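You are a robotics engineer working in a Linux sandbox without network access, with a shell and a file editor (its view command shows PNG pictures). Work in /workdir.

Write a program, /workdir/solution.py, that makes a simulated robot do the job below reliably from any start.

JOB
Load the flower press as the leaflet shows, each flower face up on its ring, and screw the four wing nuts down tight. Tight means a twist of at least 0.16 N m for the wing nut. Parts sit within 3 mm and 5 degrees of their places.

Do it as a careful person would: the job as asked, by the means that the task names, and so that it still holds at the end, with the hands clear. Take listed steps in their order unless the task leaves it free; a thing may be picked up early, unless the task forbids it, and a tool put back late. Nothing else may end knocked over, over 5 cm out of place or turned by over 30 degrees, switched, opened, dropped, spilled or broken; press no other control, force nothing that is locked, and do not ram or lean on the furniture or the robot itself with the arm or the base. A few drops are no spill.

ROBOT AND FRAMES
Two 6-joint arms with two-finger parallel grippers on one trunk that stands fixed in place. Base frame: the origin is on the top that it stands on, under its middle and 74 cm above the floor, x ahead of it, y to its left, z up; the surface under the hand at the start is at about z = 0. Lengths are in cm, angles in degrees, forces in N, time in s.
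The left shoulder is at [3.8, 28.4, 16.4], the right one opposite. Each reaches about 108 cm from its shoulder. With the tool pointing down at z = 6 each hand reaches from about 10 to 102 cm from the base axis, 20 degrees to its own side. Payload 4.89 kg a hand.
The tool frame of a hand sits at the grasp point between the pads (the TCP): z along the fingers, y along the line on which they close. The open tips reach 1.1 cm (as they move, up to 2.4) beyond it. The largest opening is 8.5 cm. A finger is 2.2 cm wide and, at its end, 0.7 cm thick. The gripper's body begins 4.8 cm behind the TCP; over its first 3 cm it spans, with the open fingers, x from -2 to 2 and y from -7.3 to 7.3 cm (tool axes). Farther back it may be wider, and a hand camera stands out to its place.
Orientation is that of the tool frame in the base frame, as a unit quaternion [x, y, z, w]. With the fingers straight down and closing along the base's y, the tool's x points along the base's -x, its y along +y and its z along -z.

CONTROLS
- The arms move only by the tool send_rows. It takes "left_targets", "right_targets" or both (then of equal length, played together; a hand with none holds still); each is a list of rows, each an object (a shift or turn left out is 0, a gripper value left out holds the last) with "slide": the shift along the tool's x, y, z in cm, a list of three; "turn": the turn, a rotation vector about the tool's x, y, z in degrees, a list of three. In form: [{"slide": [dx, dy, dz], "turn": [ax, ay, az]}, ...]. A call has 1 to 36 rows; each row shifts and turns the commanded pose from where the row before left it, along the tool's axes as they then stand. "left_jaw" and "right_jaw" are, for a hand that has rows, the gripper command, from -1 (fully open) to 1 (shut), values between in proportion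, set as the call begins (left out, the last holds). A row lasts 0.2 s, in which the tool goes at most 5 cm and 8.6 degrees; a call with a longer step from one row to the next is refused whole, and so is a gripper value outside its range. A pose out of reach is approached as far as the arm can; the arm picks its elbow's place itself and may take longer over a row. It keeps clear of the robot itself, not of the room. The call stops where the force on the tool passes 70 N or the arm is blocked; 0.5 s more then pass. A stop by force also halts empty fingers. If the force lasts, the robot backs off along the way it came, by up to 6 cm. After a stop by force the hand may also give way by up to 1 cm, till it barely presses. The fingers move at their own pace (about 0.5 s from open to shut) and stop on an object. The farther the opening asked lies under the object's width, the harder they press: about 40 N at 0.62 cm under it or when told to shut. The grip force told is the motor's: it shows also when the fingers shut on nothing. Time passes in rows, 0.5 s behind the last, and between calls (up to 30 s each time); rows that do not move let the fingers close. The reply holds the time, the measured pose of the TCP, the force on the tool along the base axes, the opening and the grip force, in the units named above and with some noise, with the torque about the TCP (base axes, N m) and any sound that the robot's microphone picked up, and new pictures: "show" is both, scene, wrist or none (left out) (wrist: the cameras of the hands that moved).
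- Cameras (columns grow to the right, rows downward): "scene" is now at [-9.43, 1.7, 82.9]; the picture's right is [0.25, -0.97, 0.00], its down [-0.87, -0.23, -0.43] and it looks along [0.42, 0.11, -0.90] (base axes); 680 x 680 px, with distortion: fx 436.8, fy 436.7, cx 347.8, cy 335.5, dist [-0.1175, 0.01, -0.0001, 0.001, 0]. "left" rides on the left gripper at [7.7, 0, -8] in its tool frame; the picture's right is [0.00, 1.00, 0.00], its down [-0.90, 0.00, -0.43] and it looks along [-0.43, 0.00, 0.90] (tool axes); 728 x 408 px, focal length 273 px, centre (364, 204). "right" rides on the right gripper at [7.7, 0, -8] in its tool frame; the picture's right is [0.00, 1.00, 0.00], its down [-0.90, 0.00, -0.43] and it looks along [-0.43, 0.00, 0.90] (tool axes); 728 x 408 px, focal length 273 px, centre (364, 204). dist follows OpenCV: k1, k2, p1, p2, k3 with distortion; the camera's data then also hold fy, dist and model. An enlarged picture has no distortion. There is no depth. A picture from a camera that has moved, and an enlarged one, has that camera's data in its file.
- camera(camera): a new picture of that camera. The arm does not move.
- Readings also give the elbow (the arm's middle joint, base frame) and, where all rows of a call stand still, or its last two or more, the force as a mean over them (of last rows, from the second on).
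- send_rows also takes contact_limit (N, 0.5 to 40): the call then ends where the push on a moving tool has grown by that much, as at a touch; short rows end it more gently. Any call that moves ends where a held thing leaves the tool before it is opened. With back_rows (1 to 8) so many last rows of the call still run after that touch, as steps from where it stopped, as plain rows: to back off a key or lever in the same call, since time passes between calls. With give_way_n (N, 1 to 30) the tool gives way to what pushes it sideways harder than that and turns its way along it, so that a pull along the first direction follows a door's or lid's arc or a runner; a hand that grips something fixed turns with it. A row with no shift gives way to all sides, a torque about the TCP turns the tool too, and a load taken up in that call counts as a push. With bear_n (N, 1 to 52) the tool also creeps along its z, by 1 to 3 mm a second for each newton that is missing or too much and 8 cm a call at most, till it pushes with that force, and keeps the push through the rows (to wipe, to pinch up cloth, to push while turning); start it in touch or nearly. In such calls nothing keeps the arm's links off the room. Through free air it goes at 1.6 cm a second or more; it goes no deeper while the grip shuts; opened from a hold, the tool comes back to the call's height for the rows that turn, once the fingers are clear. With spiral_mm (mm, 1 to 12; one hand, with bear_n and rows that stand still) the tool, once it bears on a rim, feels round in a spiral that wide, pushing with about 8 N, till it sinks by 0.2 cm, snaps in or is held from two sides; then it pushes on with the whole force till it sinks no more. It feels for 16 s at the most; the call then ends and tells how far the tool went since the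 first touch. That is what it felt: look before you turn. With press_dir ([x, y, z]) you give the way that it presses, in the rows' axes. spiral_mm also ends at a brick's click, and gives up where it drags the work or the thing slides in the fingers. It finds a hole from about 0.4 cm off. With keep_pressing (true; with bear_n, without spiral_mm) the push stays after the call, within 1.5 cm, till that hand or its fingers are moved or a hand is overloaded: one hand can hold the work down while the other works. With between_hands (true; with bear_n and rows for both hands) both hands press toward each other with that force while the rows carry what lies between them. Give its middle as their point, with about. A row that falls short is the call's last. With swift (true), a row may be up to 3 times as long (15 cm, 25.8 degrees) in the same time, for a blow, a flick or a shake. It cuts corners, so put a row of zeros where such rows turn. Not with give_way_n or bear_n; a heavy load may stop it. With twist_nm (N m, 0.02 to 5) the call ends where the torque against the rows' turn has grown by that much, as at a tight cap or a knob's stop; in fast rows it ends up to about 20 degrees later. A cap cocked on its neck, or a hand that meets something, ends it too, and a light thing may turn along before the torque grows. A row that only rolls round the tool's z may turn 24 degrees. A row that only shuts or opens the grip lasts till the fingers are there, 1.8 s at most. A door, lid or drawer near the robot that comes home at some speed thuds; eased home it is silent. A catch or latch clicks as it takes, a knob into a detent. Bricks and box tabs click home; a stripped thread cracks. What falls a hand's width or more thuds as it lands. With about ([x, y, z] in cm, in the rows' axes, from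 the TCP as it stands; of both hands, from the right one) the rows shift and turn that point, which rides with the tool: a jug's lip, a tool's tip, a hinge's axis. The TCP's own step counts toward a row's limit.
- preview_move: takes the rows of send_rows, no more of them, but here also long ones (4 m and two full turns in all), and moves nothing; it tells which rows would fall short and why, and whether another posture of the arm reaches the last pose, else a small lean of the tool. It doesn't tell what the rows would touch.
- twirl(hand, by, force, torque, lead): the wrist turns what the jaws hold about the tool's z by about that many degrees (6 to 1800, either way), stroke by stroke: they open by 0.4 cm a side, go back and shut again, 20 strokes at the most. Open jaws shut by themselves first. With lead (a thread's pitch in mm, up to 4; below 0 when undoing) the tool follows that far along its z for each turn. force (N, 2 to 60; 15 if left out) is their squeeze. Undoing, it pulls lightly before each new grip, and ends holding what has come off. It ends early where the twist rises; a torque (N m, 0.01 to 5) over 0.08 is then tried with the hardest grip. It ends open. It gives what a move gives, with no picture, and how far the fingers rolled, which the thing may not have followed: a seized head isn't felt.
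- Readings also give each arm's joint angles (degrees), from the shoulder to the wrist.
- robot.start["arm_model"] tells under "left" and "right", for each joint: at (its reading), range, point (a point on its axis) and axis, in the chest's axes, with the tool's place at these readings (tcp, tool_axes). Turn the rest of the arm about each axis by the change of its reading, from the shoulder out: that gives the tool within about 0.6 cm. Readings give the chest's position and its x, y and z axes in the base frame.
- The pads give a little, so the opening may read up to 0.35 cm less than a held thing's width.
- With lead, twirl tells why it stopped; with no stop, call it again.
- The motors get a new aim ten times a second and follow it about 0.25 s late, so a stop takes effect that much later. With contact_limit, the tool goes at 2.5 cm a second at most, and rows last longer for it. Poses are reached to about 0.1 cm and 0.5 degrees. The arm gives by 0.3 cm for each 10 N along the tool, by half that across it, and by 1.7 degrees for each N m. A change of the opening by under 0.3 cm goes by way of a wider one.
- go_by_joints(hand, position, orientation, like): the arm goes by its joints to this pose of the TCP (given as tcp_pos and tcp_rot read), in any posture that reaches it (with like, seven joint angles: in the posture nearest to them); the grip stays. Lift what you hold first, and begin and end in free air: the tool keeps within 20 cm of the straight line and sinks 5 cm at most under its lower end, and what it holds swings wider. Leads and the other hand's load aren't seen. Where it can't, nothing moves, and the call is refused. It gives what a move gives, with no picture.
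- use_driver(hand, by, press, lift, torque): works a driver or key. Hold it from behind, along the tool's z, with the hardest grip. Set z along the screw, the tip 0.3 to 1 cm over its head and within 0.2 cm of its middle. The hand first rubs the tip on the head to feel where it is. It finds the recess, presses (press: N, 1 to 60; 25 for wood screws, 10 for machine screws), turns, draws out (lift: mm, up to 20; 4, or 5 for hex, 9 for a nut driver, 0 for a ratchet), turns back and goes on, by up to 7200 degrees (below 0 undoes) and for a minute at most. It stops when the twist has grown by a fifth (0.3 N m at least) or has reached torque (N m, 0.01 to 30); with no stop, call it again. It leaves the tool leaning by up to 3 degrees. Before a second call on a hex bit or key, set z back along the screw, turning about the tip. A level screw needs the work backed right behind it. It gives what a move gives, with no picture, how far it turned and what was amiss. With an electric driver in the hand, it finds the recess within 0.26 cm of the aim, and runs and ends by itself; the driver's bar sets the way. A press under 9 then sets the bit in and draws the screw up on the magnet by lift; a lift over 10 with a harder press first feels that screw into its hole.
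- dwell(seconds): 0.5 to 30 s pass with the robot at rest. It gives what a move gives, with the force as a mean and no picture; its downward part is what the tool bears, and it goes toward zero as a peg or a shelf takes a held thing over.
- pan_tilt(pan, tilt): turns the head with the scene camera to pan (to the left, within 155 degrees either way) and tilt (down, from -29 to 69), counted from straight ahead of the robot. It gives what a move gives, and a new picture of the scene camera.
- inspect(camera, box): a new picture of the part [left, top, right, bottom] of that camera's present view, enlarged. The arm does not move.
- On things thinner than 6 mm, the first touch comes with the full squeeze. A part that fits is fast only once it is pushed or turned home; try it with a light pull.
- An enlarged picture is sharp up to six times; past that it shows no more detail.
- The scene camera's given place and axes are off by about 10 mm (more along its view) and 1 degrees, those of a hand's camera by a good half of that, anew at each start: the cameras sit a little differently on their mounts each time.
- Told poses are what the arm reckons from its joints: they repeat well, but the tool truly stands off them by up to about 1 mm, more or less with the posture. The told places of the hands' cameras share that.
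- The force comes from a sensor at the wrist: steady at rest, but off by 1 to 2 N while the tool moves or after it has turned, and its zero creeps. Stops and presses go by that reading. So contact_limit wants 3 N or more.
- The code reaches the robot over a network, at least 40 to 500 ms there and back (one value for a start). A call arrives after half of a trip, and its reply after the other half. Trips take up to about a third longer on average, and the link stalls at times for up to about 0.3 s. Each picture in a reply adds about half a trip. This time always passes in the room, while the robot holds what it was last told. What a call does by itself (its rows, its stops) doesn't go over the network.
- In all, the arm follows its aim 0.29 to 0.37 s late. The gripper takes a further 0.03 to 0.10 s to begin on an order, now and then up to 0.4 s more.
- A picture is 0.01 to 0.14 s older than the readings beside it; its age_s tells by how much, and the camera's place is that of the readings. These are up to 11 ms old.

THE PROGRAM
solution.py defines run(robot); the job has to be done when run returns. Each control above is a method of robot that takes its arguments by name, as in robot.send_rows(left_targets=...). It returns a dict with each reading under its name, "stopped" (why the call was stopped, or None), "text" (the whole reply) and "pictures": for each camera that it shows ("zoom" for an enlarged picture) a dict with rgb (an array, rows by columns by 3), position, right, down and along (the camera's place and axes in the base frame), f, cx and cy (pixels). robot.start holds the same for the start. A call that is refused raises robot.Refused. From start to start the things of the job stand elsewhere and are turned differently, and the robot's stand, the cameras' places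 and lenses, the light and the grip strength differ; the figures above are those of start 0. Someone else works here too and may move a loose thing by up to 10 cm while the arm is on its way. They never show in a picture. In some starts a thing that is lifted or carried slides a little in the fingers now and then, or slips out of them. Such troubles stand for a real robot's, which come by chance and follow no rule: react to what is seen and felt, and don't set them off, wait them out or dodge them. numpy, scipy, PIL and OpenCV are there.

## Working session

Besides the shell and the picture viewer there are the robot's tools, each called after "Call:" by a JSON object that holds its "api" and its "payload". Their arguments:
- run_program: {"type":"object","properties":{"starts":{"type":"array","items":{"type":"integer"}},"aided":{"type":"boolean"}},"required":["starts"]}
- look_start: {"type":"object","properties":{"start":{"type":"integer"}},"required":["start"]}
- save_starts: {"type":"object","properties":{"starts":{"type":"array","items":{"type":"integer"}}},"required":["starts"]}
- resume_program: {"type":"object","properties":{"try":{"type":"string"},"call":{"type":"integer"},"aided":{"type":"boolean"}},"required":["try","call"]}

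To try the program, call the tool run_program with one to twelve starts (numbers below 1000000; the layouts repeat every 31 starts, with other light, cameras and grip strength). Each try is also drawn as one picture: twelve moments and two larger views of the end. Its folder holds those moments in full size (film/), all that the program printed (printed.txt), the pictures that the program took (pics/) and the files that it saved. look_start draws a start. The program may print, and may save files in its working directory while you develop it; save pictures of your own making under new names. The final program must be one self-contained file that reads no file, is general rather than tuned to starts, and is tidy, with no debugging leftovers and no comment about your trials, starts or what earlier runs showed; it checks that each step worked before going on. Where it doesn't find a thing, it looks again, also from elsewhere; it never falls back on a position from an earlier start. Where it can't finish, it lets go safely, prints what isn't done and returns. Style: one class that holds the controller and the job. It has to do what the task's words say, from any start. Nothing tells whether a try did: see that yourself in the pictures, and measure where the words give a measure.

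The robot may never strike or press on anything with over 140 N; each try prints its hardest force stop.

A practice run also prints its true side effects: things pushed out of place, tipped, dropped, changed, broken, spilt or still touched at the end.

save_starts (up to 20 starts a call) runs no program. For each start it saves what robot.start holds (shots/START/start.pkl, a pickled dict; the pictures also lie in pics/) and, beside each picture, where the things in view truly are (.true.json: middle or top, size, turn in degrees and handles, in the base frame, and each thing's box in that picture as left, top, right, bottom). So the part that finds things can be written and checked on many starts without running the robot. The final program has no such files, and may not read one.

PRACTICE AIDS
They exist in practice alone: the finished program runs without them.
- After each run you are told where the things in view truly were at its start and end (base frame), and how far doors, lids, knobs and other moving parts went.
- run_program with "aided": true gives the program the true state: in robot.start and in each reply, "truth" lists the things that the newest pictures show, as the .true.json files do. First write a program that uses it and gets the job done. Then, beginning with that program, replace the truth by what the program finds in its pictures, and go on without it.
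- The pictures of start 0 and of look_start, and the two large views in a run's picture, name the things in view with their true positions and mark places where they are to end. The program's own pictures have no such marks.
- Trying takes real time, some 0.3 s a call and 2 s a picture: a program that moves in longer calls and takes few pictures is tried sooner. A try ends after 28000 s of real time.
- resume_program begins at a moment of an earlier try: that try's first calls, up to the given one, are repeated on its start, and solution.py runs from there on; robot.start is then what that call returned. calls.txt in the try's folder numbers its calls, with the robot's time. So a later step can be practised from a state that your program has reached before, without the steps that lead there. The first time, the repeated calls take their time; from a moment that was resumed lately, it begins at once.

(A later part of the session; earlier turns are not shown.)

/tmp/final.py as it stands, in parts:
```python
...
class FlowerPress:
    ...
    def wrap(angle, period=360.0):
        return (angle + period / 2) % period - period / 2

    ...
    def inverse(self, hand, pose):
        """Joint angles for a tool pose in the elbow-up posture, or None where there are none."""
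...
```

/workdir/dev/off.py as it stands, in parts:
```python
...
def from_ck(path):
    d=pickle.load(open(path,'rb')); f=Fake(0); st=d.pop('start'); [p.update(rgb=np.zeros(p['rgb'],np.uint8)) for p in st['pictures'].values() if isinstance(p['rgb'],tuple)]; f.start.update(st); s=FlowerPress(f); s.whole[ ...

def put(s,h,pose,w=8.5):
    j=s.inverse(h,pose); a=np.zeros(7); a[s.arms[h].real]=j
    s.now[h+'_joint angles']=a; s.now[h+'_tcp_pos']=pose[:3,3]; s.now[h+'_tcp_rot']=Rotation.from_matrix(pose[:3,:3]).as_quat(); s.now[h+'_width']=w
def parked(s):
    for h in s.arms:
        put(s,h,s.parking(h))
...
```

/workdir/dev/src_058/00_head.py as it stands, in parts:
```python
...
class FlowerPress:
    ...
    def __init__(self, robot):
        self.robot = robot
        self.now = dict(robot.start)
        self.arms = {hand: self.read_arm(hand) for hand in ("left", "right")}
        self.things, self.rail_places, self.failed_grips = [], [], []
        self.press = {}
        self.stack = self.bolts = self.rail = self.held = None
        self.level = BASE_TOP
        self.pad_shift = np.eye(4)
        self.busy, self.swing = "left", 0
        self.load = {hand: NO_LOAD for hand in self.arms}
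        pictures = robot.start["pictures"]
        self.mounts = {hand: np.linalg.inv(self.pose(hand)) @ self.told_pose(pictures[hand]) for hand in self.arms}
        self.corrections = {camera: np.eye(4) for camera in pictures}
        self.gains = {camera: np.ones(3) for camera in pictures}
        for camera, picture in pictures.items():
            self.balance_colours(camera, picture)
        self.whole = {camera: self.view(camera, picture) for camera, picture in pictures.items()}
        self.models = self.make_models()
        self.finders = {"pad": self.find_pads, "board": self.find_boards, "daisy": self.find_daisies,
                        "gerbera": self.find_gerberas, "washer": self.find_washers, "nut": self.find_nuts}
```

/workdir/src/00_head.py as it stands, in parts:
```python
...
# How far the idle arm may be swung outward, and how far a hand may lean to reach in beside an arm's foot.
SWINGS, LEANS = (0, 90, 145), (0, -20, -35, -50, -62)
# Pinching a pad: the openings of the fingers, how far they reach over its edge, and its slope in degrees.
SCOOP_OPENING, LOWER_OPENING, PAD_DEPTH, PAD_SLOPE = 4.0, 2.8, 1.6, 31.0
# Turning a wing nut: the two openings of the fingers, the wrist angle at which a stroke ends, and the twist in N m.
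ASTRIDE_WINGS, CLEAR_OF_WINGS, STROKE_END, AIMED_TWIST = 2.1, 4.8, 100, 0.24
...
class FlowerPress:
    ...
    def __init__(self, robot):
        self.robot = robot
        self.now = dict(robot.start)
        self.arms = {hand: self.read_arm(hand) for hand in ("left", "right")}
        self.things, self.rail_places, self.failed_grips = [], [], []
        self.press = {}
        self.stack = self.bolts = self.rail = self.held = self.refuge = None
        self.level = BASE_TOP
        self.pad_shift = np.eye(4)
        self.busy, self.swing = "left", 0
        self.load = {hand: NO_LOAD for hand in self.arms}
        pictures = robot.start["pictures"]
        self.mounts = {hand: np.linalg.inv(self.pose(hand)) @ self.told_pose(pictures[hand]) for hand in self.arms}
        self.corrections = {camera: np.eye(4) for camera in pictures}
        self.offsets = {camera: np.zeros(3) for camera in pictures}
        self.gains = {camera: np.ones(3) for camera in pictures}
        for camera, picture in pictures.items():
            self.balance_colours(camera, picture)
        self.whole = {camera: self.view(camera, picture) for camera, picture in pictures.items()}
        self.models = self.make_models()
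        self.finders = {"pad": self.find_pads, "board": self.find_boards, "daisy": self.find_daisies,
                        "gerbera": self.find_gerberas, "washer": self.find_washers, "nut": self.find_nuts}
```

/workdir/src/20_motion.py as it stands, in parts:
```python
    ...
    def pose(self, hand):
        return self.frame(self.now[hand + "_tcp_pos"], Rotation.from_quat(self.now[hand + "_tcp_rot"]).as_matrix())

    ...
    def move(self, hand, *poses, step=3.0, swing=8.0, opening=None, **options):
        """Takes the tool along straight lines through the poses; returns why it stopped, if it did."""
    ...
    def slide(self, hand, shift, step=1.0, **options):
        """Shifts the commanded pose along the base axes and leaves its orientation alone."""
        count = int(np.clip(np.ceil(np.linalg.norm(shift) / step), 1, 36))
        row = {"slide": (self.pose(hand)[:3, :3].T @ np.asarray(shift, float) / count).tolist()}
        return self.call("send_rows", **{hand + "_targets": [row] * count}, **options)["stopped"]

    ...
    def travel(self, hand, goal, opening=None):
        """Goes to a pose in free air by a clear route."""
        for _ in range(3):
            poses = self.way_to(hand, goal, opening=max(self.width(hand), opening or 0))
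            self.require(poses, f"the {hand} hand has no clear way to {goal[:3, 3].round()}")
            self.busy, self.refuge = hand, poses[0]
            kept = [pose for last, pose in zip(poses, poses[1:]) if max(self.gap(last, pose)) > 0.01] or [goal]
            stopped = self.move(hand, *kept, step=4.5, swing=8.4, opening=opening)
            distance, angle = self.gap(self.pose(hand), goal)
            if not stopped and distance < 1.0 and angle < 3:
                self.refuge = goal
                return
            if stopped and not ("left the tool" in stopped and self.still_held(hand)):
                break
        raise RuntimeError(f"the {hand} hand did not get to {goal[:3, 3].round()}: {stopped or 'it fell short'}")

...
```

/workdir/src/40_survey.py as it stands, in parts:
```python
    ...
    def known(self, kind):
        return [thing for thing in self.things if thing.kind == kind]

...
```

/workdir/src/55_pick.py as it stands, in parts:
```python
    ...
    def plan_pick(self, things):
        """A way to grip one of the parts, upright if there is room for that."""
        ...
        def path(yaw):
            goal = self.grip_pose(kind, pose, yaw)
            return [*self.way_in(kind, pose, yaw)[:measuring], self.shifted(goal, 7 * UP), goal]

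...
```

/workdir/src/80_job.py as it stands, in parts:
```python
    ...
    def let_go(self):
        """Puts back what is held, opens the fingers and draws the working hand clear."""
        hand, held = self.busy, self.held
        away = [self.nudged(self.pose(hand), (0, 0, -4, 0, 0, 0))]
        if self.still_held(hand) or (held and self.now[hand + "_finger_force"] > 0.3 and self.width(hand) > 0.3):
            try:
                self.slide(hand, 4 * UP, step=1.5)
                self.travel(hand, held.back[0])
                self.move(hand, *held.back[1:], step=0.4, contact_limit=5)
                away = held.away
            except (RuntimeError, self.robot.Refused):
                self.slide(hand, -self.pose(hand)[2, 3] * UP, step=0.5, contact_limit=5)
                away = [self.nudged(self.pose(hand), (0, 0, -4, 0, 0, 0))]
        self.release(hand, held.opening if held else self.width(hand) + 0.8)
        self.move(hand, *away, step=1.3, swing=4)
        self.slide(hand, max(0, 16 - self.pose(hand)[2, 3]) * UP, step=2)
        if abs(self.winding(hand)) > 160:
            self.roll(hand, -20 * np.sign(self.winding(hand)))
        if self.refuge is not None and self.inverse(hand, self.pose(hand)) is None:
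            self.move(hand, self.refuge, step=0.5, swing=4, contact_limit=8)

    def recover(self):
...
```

```bash
cd /workdir; cat src/40_survey.py; cat dev/hooks.py dev/full.py
```

```text
    # -------------------------------------------------------------- survey

    def note(self, kind, pose):
        """Keeps a thing in mind, or corrects the place of one that is known already."""
        if kind in ("pad", "board"):
            self.forget(*[block for block in self.known("block") if self.gap(block.pose, pose)[0] < 4])
        for thing in self.known(kind):
            distance = self.gap(thing.pose, pose)[0]
            if distance < 2.4:
                if distance > 1.2 or not thing.measured:
                    thing.pose, thing.measured = pose, False
                return thing
        self.things.append(SimpleNamespace(kind=kind, pose=pose, measured=False))
        return self.things[-1]

    def known(self, kind):
        return [thing for thing in self.things if thing.kind == kind]

    def forget(self, *gone):
        self.things = [thing for thing in self.things if not any(thing is other for other in gone)]

    def heading(self, hand, point):
        """Direction from an arm's foot to a point."""
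        x, y, _ = np.asarray(point) - self.arms[hand].points[0]
        return np.degrees(np.arctan2(y, x))

    def parking(self, hand):
        """Where a hand waits: high up, and swung outward as far as the other hand needs."""
        x, y, _ = self.arms[hand].points[0]
        swung = self.flat((x, y, 0), np.sign(y) * self.swing)
        return swung @ self.pointing_down((30 + self.swing / 4.5, 3 * np.sign(y), 40))

    def park(self, hand):
        if self.gap(self.pose(hand), self.parking(hand))[0] > 2:
            self.travel(hand, self.parking(hand))

    def take_over(self, hand):
        """Gets the other hand out of the way; if this one bars its way, this one withdraws first."""
        try:
            self.park(OTHER[hand])
        except RuntimeError:
            self.park(hand)
            self.park(OTHER[hand])
        self.busy = hand

    def overview(self):
        """Finds the press and the tall things near it with the head camera."""
        for hand in self.arms:
            self.slide(hand, (0, 0, max(0, 38 - self.pose(hand)[2, 3])), step=4)
        for hand in self.arms:
            self.park(hand)
        pan, tilt = self.now["head pan, tilt"]
        for turn in (20, -20, 0, None):
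            view = self.look("scene")
            bases = self.find_bases(view)
            if bases:
                break
            if turn is None:
                raise RuntimeError("the press is nowhere to be seen")
            self.call("pan_tilt", pan=pan + turn, tilt=tilt - 4)
        for pose in self.find_pots(view):
            self.note("pot", pose)
        for pose in self.find_leaflets(view):
            self.note("leaflet", pose)
            self.note("wall", self.flat(self.apply(pose, (LEAFLET_LENGTH, 0, 0))))
        seen = self.fit([view], "base", self.on_level(bases[0], BASE_TOP, view), reaches=(1.0, 0.6))[0]
        self.stack, self.bolts = self.note("stack", seen), self.note("bolts", seen)

    def on_level(self, pose, height, view):
        """pose moved along the line of sight to a height."""
        camera = view.pose[:3, 3]
        return self.flat(camera + (pose[:3, 3] - camera) * (height - camera[2]) / (pose[2, 3] - camera[2]),
                         self.yaw_of(pose))

    def match_readings(self, hand, tools, views):
        """Solves for the camera's mount, and for the small offset of its told places from the tool's readings."""
        terms = np.vstack([np.c_[tool[:3, :3], np.eye(3, 2)] for tool in tools])
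        gaps = np.concatenate([view.told[:3, 3] - tool[:3, 3] for tool, view in zip(tools, views)])
        known = np.r_[self.mounts[hand][:3, 3], 0, 0]
        change = np.linalg.lstsq(terms, gaps - terms @ known, rcond=0.1)[0]
        self.mounts[hand][:3, 3] += change[:3]
        self.offsets[hand] += (*change[3:], 0)
        self.debug("readings", hand, change, np.std(gaps - terms @ (known + change)))
        for view in views:
            view.told[:2, 3] -= change[3:]

    def calibrate(self, hand):
        """Looks at the press from several sides; solves for its place and for how the camera sits."""
        press = self.stack.pose
        home = self.heading(hand, press[:3, 3])
        tools, views, traces = [], [], []
        for turn, height, ahead, aside in ((0, 36, 8, 0), (-120, 26, 6, 6), (-120, 26, 10, -7), (0, 24, 6, -7),
                                           (0, 24, 6, 7), (120, 26, 10, 7), (120, 26, 6, -6), (60, 22, 5, 0)):
            place = press[:3, 3] + self.spin(UP, home + turn) @ (self.mounts[hand][0, 3] - ahead, aside, 0)
            goal = self.pointing_down((*place[:2], height + self.mounts[hand][2, 3]), home + turn)
            if self.clearance(hand, [goal]) < 1.5 or not self.way_to(hand, goal):
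                continue
            self.travel(hand, goal)
            view = self.zoom(hand, press[:3, 3], 13)
            for base in self.find_bases(view)[:1]:
                base, share = self.fit([view], "base", base, FREE, (0.4, 0.2, 0.15))
                if share > 0.5 and self.gap(base, press)[0] < 6:
                    tools.append(self.pose(hand))
                    views.append(view)
                    traces.append(self.trace(view, self.models["base"], base, 0.15))
                    press = self.on_level(base, BASE_TOP, view)
        if len(views) < 4:
            raise RuntimeError(f"the {hand} camera does not get a clear view of the press")
        self.match_readings(hand, tools, views)

        def errors(change):
            correction, pose = self.nudged(np.eye(4), change[:6]), self.nudged(press, change[6:] @ np.eye(6)[LEVEL])
            return np.concatenate([self.misfit(traced, view.told @ correction, pose)
                                   for traced, view in zip(traces, views)] + [change[:6] * 0.01])

        change = np.zeros(9)
        for scale in (0.5, 0.05):
            change = least_squares(errors, change, loss="soft_l1", f_scale=scale).x
        self.corrections[hand] = self.nudged(np.eye(4), change[:6])
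        self.press[hand] = self.nudged(press, change[6:] @ np.eye(6)[LEVEL])
        self.debug("calibrate", hand, len(views), change[:6], self.press[hand][:3, 3], self.yaw_of(self.press[hand]), np.median(np.abs(errors(change))))
        shift = self.press[hand][:3, 3] - self.stack.pose[:3, 3]
        for thing in self.known("leaflet") + self.known("wall") + self.known("pot"):
            thing.pose = self.shifted(thing.pose, shift)
        self.stack.pose = self.bolts.pose = self.press[hand]

    def calibrate_head(self):
        """Corrects the head camera's pose so that it sees the press where the hands found it."""
        press = self.press["scene"] = self.bolts.pose
        view = self.zoom("scene", press[:3, 3], 15)
        bases = self.find_bases(view)
        if not bases:
            raise RuntimeError("the head camera does not get a clear view of the press")
        base = self.fit([view], "base", bases[0], FLOATING, (0.4, 0.2, 0.15))[0]
        traced = self.trace(view, self.models["base"], base, 0.15)

        def errors(change):
            return np.concatenate([self.misfit(traced, self.nudged(view.told, change), press), change * 0.15])

        change = np.zeros(6)
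        for scale in (1.0, 0.1):
            change = least_squares(errors, change, loss="soft_l1", f_scale=scale).x
        self.corrections["scene"] = self.nudged(np.eye(4), change)
        self.debug("head", change, np.median(np.abs(errors(change))))

    def in_press(self, pose):
        """Whether a pose lies over the base or its tabs."""
        x, y, _ = np.abs(self.apply(np.linalg.inv(self.bolts.pose), pose[:3, 3]))
        return max(x, y) < BASE_HALF + 0.6 or (x < 1.5 and y < BASE_HALF + 2.5)

    def take_stock(self, view):
        """Notes the loose things in a whole picture, but not what is in the press or drawn on the leaflet."""
        chart = self.table_chart(view, 0)
        elsewhere = self.paper(chart) | ~self.table_top(chart)
        for kind, finder in self.finders.items():
            for pose in finder(view):
                behind = np.linalg.norm(chart.places - self.on_level(pose, 0, view)[:3, 3], axis=2) < 0.5
                heights = np.linspace(BASE_TOP, self.stack.pose[2, 3], 3)
                if not (elsewhere[behind].any() or any(self.in_press(self.on_level(pose, z, view)) for z in heights)):
                    self.note(kind, pose)
        if not self.known("pot"):
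            for pose in self.find_pots(view):
                self.note("pot", pose)

    def look_down(self, hand, target, height, yaw=None, slant=0):
        """Puts a hand's camera straight over a point; False if there is no room for that."""
        yaw = self.heading(hand, target) if yaw is None else yaw
        for turn in (0, 90, -90, 45, -45, 180):
            goal = self.viewpoint(hand, (*target[:2], height), yaw + turn, slant)
            if self.clearance(hand, [goal]) > 1.5 and self.way_to(hand, goal):
                self.travel(hand, goal)
                return True
        return False

    def survey(self, hand, spots=((4, 8, 180), (-12, 18, 0), (8, 32, 90)), height=44):
        """Looks over the hand's half of the table from above."""
        self.take_over(hand)
        side = np.sign(self.arms[hand].points[0][1])
        for ahead, aside, yaw in spots:
            if self.look_down(hand, self.bolts.pose[:3, 3] + (ahead, aside * side, 0), height, yaw * side):
                self.take_stock(self.look(hand))

    def stock(self, kind):
        """The known parts of a kind; if there are none, they are looked for from farther and from nearer."""
        closer = [(ahead, aside, 0) for ahead, aside in product((-14, 14), (10, 30, 48))]
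        if not self.known(kind):
            self.swing = SWINGS[-1]
            for hand in (self.busy, OTHER[self.busy]):
                self.park(hand)
            self.take_stock(self.look("scene"))
            self.swing = 0
        for hand, options in product((self.busy, OTHER[self.busy]), ({}, {"spots": closer, "height": 30})):
            if not self.known(kind):
                self.survey(hand, **options)
        if not self.known(kind):
            raise LookupError(f"no loose {kind} is to be seen")
        return self.known(kind)

    def get_ready(self):
        self.things = []
        self.overview()
        for hand in ("right", "left"):
            self.calibrate(hand)
            self.survey(hand)
            self.park(hand)
        self.calibrate_head()
        for first, second in combinations(self.known("washer"), 2):
            x, y, _ = second.pose[:3, 3] - first.pose[:3, 3]
            if abs(np.hypot(x, y) - WASHER_SPACING) < 0.4:
                self.rail = np.degrees(np.arctan2(y, x))
        self.debug([(t.kind, *t.pose[:2, 3].round().astype(int).tolist()) for t in self.things], self.rail)


import pickle, os
np.set_printoptions(precision=2,suppress=True,linewidth=200)
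def _debug(s,*a):
    print(f"[{s.now['t']:.0f}s #{getattr(s,'ncalls',0)}]",*[round(float(x),3) if isinstance(x,(float,np.floating)) else x for x in a],file=open('log.txt','a'))
FlowerPress.debug=_debug
_call=FlowerPress.call
def _counted(s,control,**k):
    s.ncalls=getattr(s,'ncalls',0)+1
    r=_call(s,control,**k)
    keys=set(r)-{'text','pictures'}
    extra=[l for l in r['text'].splitlines() if l.split(':')[0] not in keys or l.split(':')[0] not in _START]
    print(f"#{s.ncalls} {control}",{a:(b if not a.endswith('targets') else len(b)) for a,b in k.items()},*[f"{h[0]}={r.get(h+'_tcp_pos')} j={r.get(h+'_joint angles')} w={r.get(h+'_width')} F={r.get(h+'_wrist_force')}" for h in ('left','right') if h+'_targets' in k],' | '.join(extra)[:600],file=open('text.txt','a'))
    return r
_START={'t','chest position','chest axes','head pan, tilt'}|{h+'_'+x for h in ('left','right') for x in ('tcp_pos','tcp_rot','wrist_force','torque','width','finger_force','joint angles','elbow')}
FlowerPress.call=_counted
STATE=('things','press','stack','bolts','corrections','gains','mounts','load','ncalls')
def checkpoint(s,name):
    d={k:v for k,v in s.__dict__.items() if k not in ('robot','now','arms','models','finders','whole')}
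    d['told']=s.whole['scene'].told
    d['start']={'arm_model':s.robot.start['arm_model'],'pictures':{c:{**p,'rgb':p['rgb'].shape} for c,p in s.robot.start['pictures'].items()}}
    pickle.dump(d,open(f'ck_{name}_{s.ncalls}.pkl','wb')); s.debug('checkpoint',name)
def restore(robot,blob):
    import base64,zlib
    d=pickle.loads(zlib.decompress(base64.b85decode(blob)))
    st=d.pop('start')
    for p in st['pictures'].values(): p['rgb']=np.zeros(p['rgb'],np.uint8)
    robot.start.update(st)
    s=FlowerPress(robot); s.whole['scene'].told=d.pop('told'); s.__dict__.update(d); [t.__dict__.setdefault("measured",False) for t in s.things]; return s
def show(s,h,tag=''):
    t=s.now
    s.debug(tag, h, t[h+'_tcp_pos'], 'F', t[h+'_wrist_force'], 'T', t[h+'_torque'], 'w', t[h+'_width'], t[h+'_finger_force'], t.get('stopped') or '')
def truth(rep,name):
    return [(t['centre'],t['yaw'],t['tilt']) for t in rep.get('truth',[]) if t['name']==name and abs(t['centre'][0]-31)<12] or ''
def bevelfix(s):
    for h in s.arms: s.corrections[h]=np.linalg.inv(s.mounts[h])@s.frame((0,0,0.13))@s.mounts[h]@s.corrections[h]
    T=s.whole['scene'].told; s.corrections['scene']=np.linalg.inv(T)@s.frame((0,0,-0.13))@T@s.corrections['scene']
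```

```bash
cd /workdir; python3 - <<'P'
import re
def sub(f,a,b):
    t=open(f).read(); assert t.count(a)==1,(f,a,t.count(a)); open(f,'w').write(t.replace(a,b))
sub('src/00_head.py',' = self.held = self.refuge = None',' = self.held = None')
sub('src/20_motion.py','self.busy, self.refuge = hand, poses[0]','self.busy = hand')
sub('src/20_motion.py','                self.refuge = goal\n','')
sub('src/80_job.py','''        if self.refuge is not None and self.inverse(hand, self.pose(hand)) is None:
            self.move(hand, self.refuge, step=0.5, swing=4, contact_limit=8)
''','''        for _ in range(4):
            if self.inverse(hand, self.pose(hand)) is None:
                outward = (self.pose(hand)[:3, 3] - self.arms[hand].points[0]) * (1, 1, 0)
                reach = np.linalg.norm(outward)
                self.slide(hand, outward / reach * np.clip(EASY_REACH - reach, -3, 3), step=0.5, contact_limit=8)
''')
sub('src/00_head.py','''SWINGS, LEANS = (0, 90, 145), (0, -20, -35, -50, -62)
''','''SWINGS, LEANS = (0, 90, 145), (0, -20, -35, -50, -62)
# The distance from an arm's foot at which its elbow is neither straight nor folded.
EASY_REACH = 50.0
''')
P
grep -n refuge src/*.py; dev/mk.sh dev/full.py; cat dev/off.py; cat dev/b8.py; ls shots | tr '\n' ' '
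```

```text
import glob,json,pickle,numpy as np
src=''.join(open(f).read() for f in sorted(glob.glob('/workdir/src/[0-8]*.py')))
exec(compile(src,'sol','exec'))
class Fake:
    class Refused(Exception): pass
    def __init__(s,n): s.start=pickle.load(open(f'/workdir/shots/{n}/start.pkl','rb'))
def things(n):
    T={}
    for c in ['scene','left','right']:
        for t in json.load(open(f'/workdir/shots/{n}/pics/000_{c}.true.json'))['things']: T[(t['name'],tuple(t['centre']))]=t
    return list(T.values())
from PIL import Image
def load(path):
    j=json.load(open(path[:-4]+'.json')); j['rgb']=np.array(Image.open(path).convert('RGB')); return j
def replay(run):
    """FlowerPress on a finished run's start pictures."""
    n=int(run.rstrip('/').split('start')[-1]); f=Fake(n if n<16 else 0)
    f.start['pictures']={c:load(f'{run}/pics/000_{c}.png') for c in('scene','left','right')}
    return FlowerPress(f)
np.set_printoptions(precision=2,suppress=True,linewidth=200)
FlowerPress.debug=lambda s,*a: print(*[round(float(x),3) if isinstance(x,(float,np.floating)) else x for x in a])
def from_ck(path):
    d=pickle.load(open(path,'rb')); f=Fake(0); st=d.pop('start'); [p.update(rgb=np.zeros(p['rgb'],np.uint8)) for p in st['pictures'].values() if isinstance(p['rgb'],tuple)]; f.start.update(st); s=FlowerPress(f); s.whole['scene'].told=d.pop('told',None); s.__dict__.update(d); return s

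def put(s,h,pose,w=8.5):
    j=s.inverse(h,pose); a=np.zeros(7); a[s.arms[h].real]=j
    s.now[h+'_joint angles']=a; s.now[h+'_tcp_pos']=pose[:3,3]; s.now[h+'_tcp_rot']=Rotation.from_matrix(pose[:3,:3]).as_quat(); s.now[h+'_width']=w
def parked(s):
    for h in s.arms:
        put(s,h,s.parking(h))
def pic(run,call):
    calls=[int(l.split()[0][1:]) for l in open(f'{run}/text.txt') if l.split()[1] in('inspect','camera','pan_tilt')]
    fs=sorted((f for f in glob.glob(f'{run}/pics/*.png') if '/000_' not in f),key=lambda f:int(f.split('/')[-1].split('_')[0]))
    assert len(fs)==len(calls),(len(fs),len(calls))
    return fs[max(i for i,c in enumerate(calls) if c<=call)]
def pic(run,call):
    calls=[int(l.split()[0][1:]) for l in open(f'{run}/text.txt') if l.split()[1] in('inspect','camera','pan_tilt')]
    fs=sorted((f for f in glob.glob(f'{run}/pics/*.png') if '/000_' not in f),key=lambda f:int(f.split('/')[-1].split('_')[0]))
    fs=fs[len(fs)-len(calls):]
    return fs[max(i for i,c in enumerate(calls) if c<=call)]
exec(open('/workdir/dev/bench.py').read())
s=from_ck(glob.glob('runs/049_start1/ck_s8*')[0]); parked(s)
print([(t.kind,t.pose[:2,3].round().tolist()) for t in s.things if t.kind in('nut','washer','block','pot')])
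nut=[t for t in s.known('nut') if abs(t.pose[0,3]-15)<2]
s.forget(*[t for t in s.known('nut') if t is not nut[0]])
for p in s.pick_plans(nut,LEANS)[:25]: print(p.hand,p.grip,round(s.wrap(p.yaw)),p.lean,round(p.room,1),round(p.merit,2),p.path[-1][:3,3])
for h in s.arms:
    put(s,h,s.pointing_down((30,0,15),20)); w=s.winding(h); put(s,h,s.nudged(s.pose(h),(0,0,0,0,0,30))); print(h,w,s.winding(h))
    for y in (0,50,100,150,200):
        p=s.straddle(h,SimpleNamespace(pose=s.flat((30,0,8),y)),10); s0=dict(s.now); put(s,h,p); print('  ',y,round(s.yaw_of(p)),round(s.winding(h))); s.now=s0
parked(s)
for p in s.pick_plans(nut,LEANS)[:25]:
    j=s.inverse(p.hand,p.path[-1]); u,a,t=s.spheres(p.hand,j,4); print(p.lean,(a[:,2]-a[:,3]).min().round(1),(t[:,2]-t[:,3]).round(1))
0 1 10 11 12 13 14 15 2 3 4 5 6 7 8 9 
```

```bash
cd /workdir; cat src/30_vision.py src/50_pads.py
```

```text
    # ------------------------------------------------------------ pictures

    @staticmethod
    def colours(rgb):
        """Lightness, redness and blueness, all as logarithms."""
        logs = np.log(rgb + 3)
        return logs.mean(axis=-1), logs[..., 0] - logs[..., 1], logs[..., 2] - logs[..., 1]

    def balance_colours(self, camera, picture):
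        """Takes a camera's colour cast from the green table top."""
        light, red, blue = self.colours(cv2.GaussianBlur(picture["rgb"].astype(np.float32), (0, 0), 1.0))
        green = (red < -0.08) & (blue < 0.1) & (blue - red < 0.25) & (light > 3.6)
        if green.mean() > 0.05:
            self.gains[camera] = np.exp([TABLE_COLOUR[0] - np.median(red[green]), 0,
                                         TABLE_COLOUR[1] - np.median(blue[green])])

    def told_pose(self, picture):
        axes = np.array([picture["right"], picture["down"], picture["along"]]).T
        return self.frame(picture["position"], Rotation.from_matrix(axes).as_matrix())

    def view(self, camera, picture):
        """A picture in balanced colours, with its camera's corrected pose."""
        rgb = cv2.GaussianBlur((picture["rgb"] * self.gains[camera]).astype(np.float32), (0, 0), 0.6)
        told = self.shifted(self.told_pose(picture), -self.offsets[camera])
        return SimpleNamespace(camera=camera, rgb=rgb, told=told, pose=told @ self.corrections[camera],
                               f=picture["f"], centre=np.array([picture["cx"], picture["cy"]]) - 0.5,
                               lens=picture.get("dist", (0, 0))[:2])

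    def look(self, camera):
        self.whole[camera] = self.view(camera, self.call("camera", camera=camera)["pictures"][camera])
        return self.whole[camera]

    def zoom(self, camera, middle, radius):
        """An enlarged picture of what lies within radius of a point."""
        whole = self.whole[camera]
        whole.pose = (whole.told if camera == "scene" else self.pose(camera) @ self.mounts[camera]) @ self.corrections[camera]
        size = np.array(whole.rgb.shape[1::-1])
        depth = self.apply(np.linalg.inv(whole.pose), middle)[2]
        half = size / size[1] * np.clip(whole.f * radius / depth, size[1] / 12, size[1] / 2)
        centre = np.clip(self.project(whole, middle), half, size - half)
        box = [int(round(value)) for value in (*(centre - half), *(centre + half))]
        return self.view(camera, self.call("inspect", camera=camera, box=box)["pictures"]["zoom"])

    def project(self, view, points):
        local = self.apply(np.linalg.inv(view.pose), points)
        plane = local[..., :2] / np.maximum(local[..., 2:], 1e-3)
        square = np.minimum((plane ** 2).sum(axis=-1, keepdims=True), 2.5)
        return view.f * plane * (1 + view.lens[0] * square + view.lens[1] * square ** 2) + view.centre

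    def sample(self, view, points):
        """The colours at a 2-D array of places; nan outside the picture."""
        pixels = np.clip(self.project(view, points), -9, 9999).astype(np.float32)
        return cv2.remap(view.rgb, pixels[..., 0], pixels[..., 1], cv2.INTER_LINEAR,
                         borderMode=cv2.BORDER_CONSTANT, borderValue=(np.nan,) * 3)

    def chart(self, view, pose, half, cell):
        """The picture laid out on the xy plane of pose, with a mask for each colour."""
        steps = np.arange(-round(half / cell), round(half / cell) + 1) * cell
        local = np.stack([*np.meshgrid(steps, steps, indexing="ij"), np.zeros((len(steps),) * 2)], axis=-1)
        places = self.apply(pose, local)
        rgb = self.sample(view, places)
        light, red, blue = self.colours(rgb)
        return SimpleNamespace(
            pose=pose, cell=cell, places=places, seen=np.isfinite(light), light=np.nan_to_num(light, nan=4.5),
            rgb=np.nan_to_num(rgb, nan=90),
            green=(red < -0.1) & (blue < -0.03) & (blue > -0.45) & (blue - red < 0.22),
            blue=(red < -0.1) & ((blue - red >= 0.22) | (light > 5.35)),
            wood=(red > 0.1) & (red < 0.38) & (blue < -0.2) & (blue > -0.58),
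            brown=(red >= 0.3) & (blue < -0.12) & (blue > -0.7),
            yellow=(blue <= -0.58) & (red < 0.4),
            brass=blue < -0.75,
            pink=(red > 0.65) & (blue > 0.1),
            grey=(np.abs(red) < 0.11) & (blue > -0.17) & (blue < 0.13))

    def table_chart(self, view, height):
        """A coarse chart of what a picture shows of the level at that height."""
        axis, camera = view.pose[:3, 2], view.pose[:3, 3]
        middle = camera + axis * (camera[2] - height) / max(-axis[2], 0.5)
        return self.chart(view, self.flat((*middle[:2], height)), min(1.3 * camera[2], 62), 0.16)

    @staticmethod
    def grid(chart, half):
        steps = np.arange(-round(half / chart.cell), round(half / chart.cell) + 1) * chart.cell
        return np.meshgrid(steps, steps, indexing="ij")

    @staticmethod
    def cover(mask, shape):
        """For each cell, the mean of mask under a shape centred there."""
        return cv2.filter2D(mask.astype(np.float32), -1, shape.astype(np.float32) / shape.sum(),
                            borderType=cv2.BORDER_CONSTANT)

    def band(self, chart, mask, inner, outer):
        radius = np.hypot(*self.grid(chart, outer))
        return self.cover(mask, (radius >= inner) & (radius <= outer))

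    @staticmethod
    def peaks(chart, score, least, apart):
        """Cells of the best scores, no two nearer than apart."""
        score, found = score.copy(), []
        while score.max() > least and len(found) < 10:
            cell = np.unravel_index(score.argmax(), score.shape)
            found.append(cell)
            score[np.linalg.norm(chart.places - chart.places[cell], axis=2) < apart] = -np.inf
        return found

    def best_turns(self, chart, score_at, half, turns, least, apart):
        """Poses where score_at(x, y), given a turned grid, is best."""
        x, y = self.grid(chart, half)
        scores = np.array([score_at(x * np.cos(a) + y * np.sin(a), y * np.cos(a) - x * np.sin(a))
                           for a in np.radians(turns)])
        return [self.frame(chart.places[cell], chart.pose[:3, :3] @ self.spin(UP, turns[scores[:, *cell].argmax()]))
                for cell in self.peaks(chart, scores.max(axis=0), least, apart)]

    @staticmethod
    def dark_lines(chart):
        size = int(0.4 / chart.cell) * 2 + 1
        closed = cv2.morphologyEx(chart.light, cv2.MORPH_CLOSE, np.ones((size, size), np.uint8))
        return np.clip((closed - chart.light - 0.04) / 0.12, 0, 1)

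    # ------------------------------------------------------- model fitting

    @staticmethod
    def circles(centres, radius, mix, depth=None, count=36):
        """Model curve: a dark line, or with depth the rim of a part that thick (of a hole, if radius < 0).

        mix weighs red, green and blue so that the sum rises from the part to what lies behind it.
        """
        angles = np.linspace(0, 2 * np.pi, count, endpoint=False)
        normals = np.c_[np.cos(angles), np.sin(angles), np.zeros(count)]
        points = np.vstack([np.asarray(centre, float) + radius * normals for centre in centres])
        return SimpleNamespace(points=points, normals=np.tile(normals, (len(centres), 1)), mix=mix, depth=depth)

    def square(self, half, mix, depth):
        side = np.c_[np.full(20, half), np.linspace(0.8 - half, half - 0.8, 20), np.full(20, -BEVEL)]
        turns = [self.spin(UP, 90 * k).T for k in range(4)]
        return SimpleNamespace(points=np.vstack([side @ turn for turn in turns]), mix=mix, depth=depth,
                               normals=np.vstack([np.tile(turn[0], (20, 1)) for turn in turns]))

    def make_models(self):
        """Curves that each part shows, in the frame of the middle of its upper face."""
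        corners = np.c_[CORNERS, np.zeros(4)]
        return {
            "pad": [self.circles(corners * RING_OFFSET, RING_RADIUS, LIGHTER),
                    self.circles([ORIGIN], MIDDLE_RING_RADIUS, LIGHTER)],
            "board": [self.circles([ORIGIN], BOARD_RING_RADIUS, LIGHTER, count=72),
                      self.square(BOARD_HALF, GREENER, BOARD_THICK - 2 * BEVEL)],
            "base": [self.square(BASE_HALF, GREENER, BASE_TOP - 2 * BEVEL)],
            "daisy": [self.circles([ORIGIN], 0.54, (0, 0, 1), 0)],
            "gerbera": [self.circles([ORIGIN], 0.73, (1, -1, 0), 0)],
            "washer": [self.circles([ORIGIN], WASHER_RADIUS, (0, 0, -1), 0, 48),
                       self.circles([ORIGIN], -WASHER_HOLE, (0, 0, -1), 0, 24)],
        }

    def trace(self, view, model, pose, reach):
        """Searches across a model's curves; gives their points, normals and the rays to what was found."""
        steps = np.linspace(-reach, reach, 41)
        step, found = steps[1] - steps[0], [np.zeros((0, 3, 3))]
        camera = self.apply(np.linalg.inv(pose), view.pose[:3, 3])
        pixel = np.linalg.norm(camera) / view.f
        for curve in model:
            side_shows = ((camera - curve.points) * curve.normals).sum(axis=1) > 0
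            points = curve.points - np.outer(side_shows, UP * (curve.depth or 0))
            profiles = self.sample(view, self.apply(
                pose, points[:, None] + steps[:, None] * curve.normals[:, None])) @ np.array(curve.mix, float)
            seen = np.isfinite(profiles).all(axis=1)
            if not seen.any():
                continue
            order, blur = (2, max(0.05, pixel)) if curve.depth is None else (1, pixel)
            sigma = max(1.0, blur / step)
            response = ndimage.gaussian_filter1d(profiles[seen], sigma, axis=1, order=order, mode="nearest") * sigma ** order
            best = response[:, 1:-1].argmax(axis=1) + 1
            before, peak, after = (response[np.arange(len(best)), best + k] for k in (-1, 0, 1))
            offset = steps[best] + step * np.clip((before - after) / np.minimum(
                2 * (before - 2 * peak + after), -1e-9), -1, 1)
            points, normals = points[seen], curve.normals[seen]
            rays = self.apply(np.linalg.inv(view.pose) @ pose, points + offset[:, None] * normals)
            found.append(np.stack([points, normals, rays], axis=1)[peak > max(0.3 * np.percentile(peak, 70), 3.0)])
        return np.vstack(found).transpose(1, 0, 2)

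    def misfit(self, traced, camera, pose):
        """How far each traced point lies off its curve, in cm."""
        points, normals, rays = traced
        local = np.linalg.inv(pose) @ camera
        rays = rays @ local[:3, :3].T
        hits = local[:3, 3] + rays * ((points[:, 2] - local[2, 3]) / rays[:, 2])[:, None]
        return ((hits - points) * normals).sum(axis=1)

    def nudged(self, pose, change):
        """pose after a shift (cm) and a turn (degrees) along its own axes."""
        return pose @ self.frame(change[:3], cv2.Rodrigues(np.radians(change[3:6]))[0])

    def fit(self, views, name, pose, free=LEVEL, reaches=(0.7, 0.4, 0.2, 0.15)):
        """Fits a model's pose to pictures; also gives the share of its curves that was found there."""
        model, free = self.models[name], np.eye(6)[free]
        for reach in reaches:
            traces = [self.trace(view, model, pose, reach) for view in views]
            if sum(len(traced[0]) for traced in traces) < 12:
                return pose, 0.0

            def errors(change):
                moved = self.nudged(pose, change @ free)
                return np.concatenate([self.misfit(traced, view.pose, moved) for traced, view in zip(traces, views)])

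            solved = least_squares(errors, np.zeros(len(free)), loss="cauchy", f_scale=reach / 6, max_nfev=25)
            pose = self.nudged(pose, solved.x @ free)
        total = len(views) * sum(len(curve.points) for curve in model)
        return pose, (np.abs(solved.fun) < reaches[-1] / 3).sum() / total

    # ---------------------------------------------------------------- pads

    def pinch_pose(self, side, flip, lift, tilt, depth, opening, pivot):
        """Tool pose whose lower finger carries the edge of a pad.

        side is the pad's frame when it lies flat: origin under its middle, x away from the hand. The
        pad is raised by the angle lift about a line pivot beyond its middle, the fingers slope by
        tilt and reach depth past the edge. flip picks the side of the hand that the camera is on.
        """
        edge = np.array([pivot, 0, 0]) + self.spin((0, 1, 0), lift) @ (-PAD_HALF - pivot, 0, 0)
        along, _, across = self.spin((0, 1, 0), tilt).T
        position = edge + across * opening / 2 - along * (self.tip_reach(opening) - depth)
        return side @ self.frame(position, np.array([np.cross(flip * across, along), flip * across, along]).T)

    def scoop_path(self, pad, turn, flip):
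        """Tool poses that bring a finger under a pad's overhanging edge and raise that edge."""
        side = self.flat((*pad[:2, 3], BLOCK_TOP), self.yaw_of(pad) + turn)
        under = self.pinch_pose(side, flip, -1.5, 45, 2.0, SCOOP_OPENING, BLOCK_HALF)
        outside = self.shifted(under, -2.7 * side[:3, 0])
        raised = [self.pinch_pose(side, flip, lift, tilt, depth, SCOOP_OPENING, BLOCK_HALF)
                  for lift, tilt, depth in ((2, 43, 2.2), (8, 40, 2.5), (16, 35, 2.9))]
        pinched = self.pinch_pose(side, flip, PAD_SLOPE, PAD_SLOPE, 3.3, PAD_THICK, BLOCK_HALF)
        return [self.shifted(outside, 5 * UP), outside, under, *raised, pinched, self.shifted(pinched, 4 * UP - side[:3, 0])]

    def lowering_path(self, side, flip, depth):
        """Tool poses that let the raised edge of a pad down and slide the finger out from under it."""
        return [self.pinch_pose(side @ self.frame((-back, 0, 0)), flip, lift, tilt, min(depth, most), LOWER_OPENING, PAD_HALF)
                for lift, tilt, most, back in ((25, 34, 2, 0.25), (19, 38, 1.8, 0.25), (14, 41, 1.6, 0.25), (10, 43, 1.4, 0.3),
                                               (7, 45, 1.2, 0.35), (4.5, 45, 0.8, 0.35), (3, 45, 0.3, 0.35), (2.5, 45, -1, 0.35))]

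    def pad_seat(self, hand, turn, height):
        return self.press[hand] @ self.flat((0, 0, height - BASE_TOP), turn)

    def tilted_pad(self, seat):
        """Pose of a pad's upper face when its far edge stands on a seat and its near edge is raised."""
        return self.nudged(seat, (PAD_HALF, 0, 0, 0, PAD_SLOPE, 0)) @ self.frame((-PAD_HALF, 0, PAD_THICK))

    def pad_grip(self, flip):
        """The usual pose of a pinched pad in the tool's frame, and spheres that cover the pad."""
        grip = np.linalg.inv(self.pinch_pose(np.eye(4), flip, PAD_SLOPE, PAD_SLOPE, PAD_DEPTH, PAD_THICK, PAD_HALF))
        grip = grip @ self.tilted_pad(np.eye(4))
        spots = [(x, y, -PAD_THICK / 2) for x, y in product(np.linspace(-6.6, 6.6, 7), repeat=2) if abs(x) + abs(y) < 11.5]
        return grip, np.c_[self.apply(grip, spots), np.full(len(spots), 0.9)]

    def pad_hover(self, seat, grip):
        shift = (BOLT_TOP + 1.5 - seat[2, 3]) * UP - 0.7 * seat[:3, 0]
        return self.shifted(self.tilted_pad(seat), shift) @ np.linalg.inv(grip)

    def pad_plans(self, pads, height):
        """Choices of pad, hand and sides, those with the most room for taking and laying it first."""
        plans = []
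        for hand, flip in product(self.arms, (1, -1)):
            grip, load = self.pad_grip(flip)
            seats = []
            for turn in (0, 90, 180, 270):
                seat = self.pad_seat(hand, turn, height)
                hover = self.pad_hover(seat, grip)
                path = self.line(hover, *self.lowering_path(seat, flip, PAD_DEPTH))
                room = self.clearance(hand, path, LOWER_OPENING, (self.stack, "table", "parked"), -0.6)
                if room > -0.6:
                    seats.append((min(room, self.in_view(hand, hover, seat[:3, 3]) - 4), seat, hover))
            for pad, turn in product(pads, (0, 90, 180, 270)):
                path = self.scoop_path(pad.pose, turn, flip)
                steps = self.line(*path[:3], *path[-2:])
                if self.clearance(hand, steps, SCOOP_OPENING, (pad, "parked"), -0.6) > -0.6:
                    free = self.clearance(hand, steps, SCOOP_OPENING, (pad, "table", "parked"))
                    self.load[hand] = load
                    lifted = self.clearance(hand, path[-1:], PAD_THICK, (pad, "parked")) + 0.8
                    self.load[hand] = NO_LOAD
                    for room, seat, hover in seats if lifted > -0.6 else ():
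                        change = np.abs(self.inverse(hand, hover) - self.inverse(hand, path[-1])).max()
                        plans.append(SimpleNamespace(merit=min(room, free, lifted, 1.5) - change / 200, pad=pad, hand=hand,
                                                     flip=flip, turn=turn, seat=seat, hover=hover, path=path))
        return sorted(plans, key=lambda plan: -plan.merit)

    def plan_pad(self, pads, height):
        """A way to take a pad to the press that the arm can follow to its end."""
        for least, self.swing in product((-0.5, -np.inf), SWINGS):
            for plan in takewhile(lambda plan: plan.merit > least, self.pad_plans(pads, height)[:15]):
                hand = plan.hand
                self.take_over(hand)
                self.load[hand] = self.pad_grip(plan.flip)[1]
                carry = next(self.routes(hand, plan.path[-1], plan.hover, PAD_THICK, (plan.pad,)), None)
                self.load[hand] = NO_LOAD
                lowering = self.lowering_path(self.shifted(plan.seat, -0.3 * UP - 0.5 * plan.seat[:3, 0]), plan.flip, PAD_DEPTH)
                if carry and self.way_to(hand, *plan.path, *carry[1:], *lowering, opening=SCOOP_OPENING):
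                    return plan
        raise RuntimeError("no hand has room to take a pad to the press")

    def seen_by_head(self, hand, expected, free):
        """A pad's pose near the press as the head camera sees it, in the reckoning of a hand, or None."""
        to_head = self.press["scene"] @ np.linalg.inv(self.press[hand])
        expected = to_head @ expected
        view = self.zoom("scene", expected[:3, 3], 10)
        chart = self.chart(view, expected, 10, 0.12)
        for pose in self.find_rings(chart, np.hypot(*self.grid(chart, 10)) < 4):
            turn = self.wrap(self.yaw_of(np.linalg.inv(expected) @ pose), 90)
            pose, share = self.fit([view], "pad", self.frame(pose[:3, 3], expected[:3, :3] @ self.spin(UP, turn)), free)
            self.debug("head sees", share)
            if share > 0.5:
                return np.linalg.inv(to_head) @ pose
        return None

    def pinch_pad(self, plan):
        """Measures a pad on its block, slips a finger under its edge and lifts it."""
        hand, pad = plan.hand, plan.pad
        self.travel(hand, plan.path[0], SCOOP_OPENING)
        expected = self.flat((*pad.pose[:2, 3], BLOCK_TOP + PAD_THICK), self.yaw_of(pad.pose))
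        pose, share = self.fit([self.zoom(hand, pad.pose[:3, 3], 8)], "pad", expected)
        self.debug("close", share, self.coordinates(pose))
        if share < 0.5:
            self.forget(pad)
            raise RuntimeError("a pad is not where it was")
        pad.pose = pose
        path = self.scoop_path(pose, plan.turn, plan.flip)
        self.move(hand, *path[:2], contact_limit=10)
        self.require(not self.now["stopped"] and not self.move(hand, path[2], step=0.8, contact_limit=8),
                     "a finger does not get under the pad")
        self.move(hand, *path[3:-1], step=1.3, swing=4)
        grip, spheres = self.pad_grip(plan.flip)
        self.held = SimpleNamespace(hand=hand, kind="pad", pose=grip, width=PAD_THICK, back=path[:-3:-1],
                                    opening=SCOOP_OPENING, away=path[-3::-1])
        self.set_jaws(hand, 0)
        self.move(hand, path[-1], step=1.5)
        pad.kind, pad.pose = "block", self.shifted(pose, -PAD_THICK * UP)
        self.require(self.still_held(hand), "the pad did not come along")
        self.load[hand] = spheres

    def lower_pad(self, hand, seat):
        """Lets the far edge of the held pad down between the bolts; False if it catches on them."""
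        rise = BOLT_TOP - seat[2, 3]
        for stages in ((rise, 0.7), (1.5, 0.55)), ((0.25, 0.3),):
            seen = self.seen_by_head(hand, self.pose(hand) @ self.held.pose, LEVEL)
            self.require(seen is not None, "the head camera does not see the held pad")
            self.debug("grip change", self.coordinates(np.linalg.inv(self.pose(hand) @ self.held.pose) @ seen))
            self.held.pose = np.linalg.inv(self.pose(hand)) @ seen
            for height, back in stages:
                goal = self.shifted(self.tilted_pad(seat), height * UP - back * seat[:3, 0]) @ np.linalg.inv(self.held.pose)
                self.move(hand, goal, step=0.5, swing=3, contact_limit=5)
                show(self, hand, "down")
                if self.gap(self.pose(hand), goal)[0] > 0.5:
                    return False
        return True

    def lay_pad(self):
        top = self.stack.pose[2, 3]
        plan = self.plan_pad(self.stock("pad"), self.level)
        hand, seat = plan.hand, plan.seat
        self.debug("plan", plan.merit, hand, plan.pad.pose[:2, 3], plan.flip, plan.turn, self.yaw_of(seat))
        self.pinch_pad(plan)
        self.travel(hand, plan.hover)
        for tries_left in (2, 1, 0):
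            if self.lower_pad(hand, seat):
                break
            self.slide(hand, (plan.hover[2, 3] - self.pose(hand)[2, 3]) * UP)
            self.require(tries_left, "the pad catches on the bolts")
        tips = self.apply(np.linalg.inv(self.held.pose), (0, 0, self.tip_reach(PAD_THICK)))
        path = self.lowering_path(seat @ self.frame((0, tips[1], top - self.level)), plan.flip, PAD_HALF + tips[0] + 0.2)
        self.release(hand, LOWER_OPENING)
        self.move(hand, *path, step=0.6, swing=4)
        self.move(hand, self.shifted(path[-1], 7 * UP - 3 * seat[:3, 0]), step=2)
        place = self.pad_seat(hand, 0, top + PAD_THICK)
        seen = self.seen_by_head(hand, place, FREE)
        if seen is None:
            self.park(hand)
            seen = self.seen_by_head(hand, place, FREE)
        if seen is not None: self.debug("laid pad", self.coordinates(np.linalg.inv(place) @ seen))
        if seen is None or (np.abs(self.coordinates(np.linalg.inv(place) @ seen)) > (0.5, 0.5, 1.0, 4, 4, 5)).any():
            raise LookupError("the pad is not to be seen on its place in the press")
        self.level = top + PAD_THICK
        self.stack.pose = self.shifted(self.stack.pose, PAD_THICK * UP)
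```

```bash
cd /workdir; cat > dev/b9.py <<'P'
exec(open('/workdir/dev/bench.py').read())
import time
for ck in sorted(glob.glob('runs/058_start42/ck_s8*')):
    s=from_ck(ck); s.__dict__.pop('refuge',None); parked(s)
    s.in_reach=lambda h,p:True
    s.travel=lambda h,g,o=None: put(s,h,g)
    print([(t.kind,t.pose[:2,3].round().tolist()) for t in s.things if t.kind in('nut','block','pot')])
    for n in list(s.known('nut')):
        t=time.time()
        try:
            p=s.plan_pick([n]); print(n.pose[:2,3],p.hand,p.grip,round(s.wrap(p.yaw)),p.lean,round(p.room,1),s.swing,s.inverse(p.hand,p.path[-1]).round(),round(time.time()-t,1))
        except RuntimeError as e: print(n.pose[:2,3],e)
P
python3 dev/b9.py; ls runs | tail -14
```

```text
[('pot', [59.0, 33.0]), ('block', [47.0, 9.0]), ('block', [16.0, 20.0]), ('block', [24.0, -1.0]), ('nut', [17.0, -29.0]), ('nut', [43.0, -48.0]), ('nut', [54.0, -55.0]), ('nut', [21.0, -49.0]), ('block', [31.0, -35.0])]
[ 17.07 -29.08] left nut 137 0 1.5 90 [  70.   41.   82.  123.   90. -153.] 0.1
[ 42.93 -48.4 ] right nut -73 0 1.5 0 [-31.   3. 142. 145.  90.  42.] 0.0
[ 54.19 -54.57] right nut -67 0 1.5 0 [-30.  18. 123. 140.  90.  37.] 0.0
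[ 20.69 -48.51] right nut 21 -35 1.5 0 [-31. -10. 154. 120. 117. -46.] 0.4
057_start66
058_start107
058_start34
058_start35
058_start36
058_start40
058_start41
058_start42
058_start44
058_start63
058_start64
058_start73
058_start93
059_start36
```

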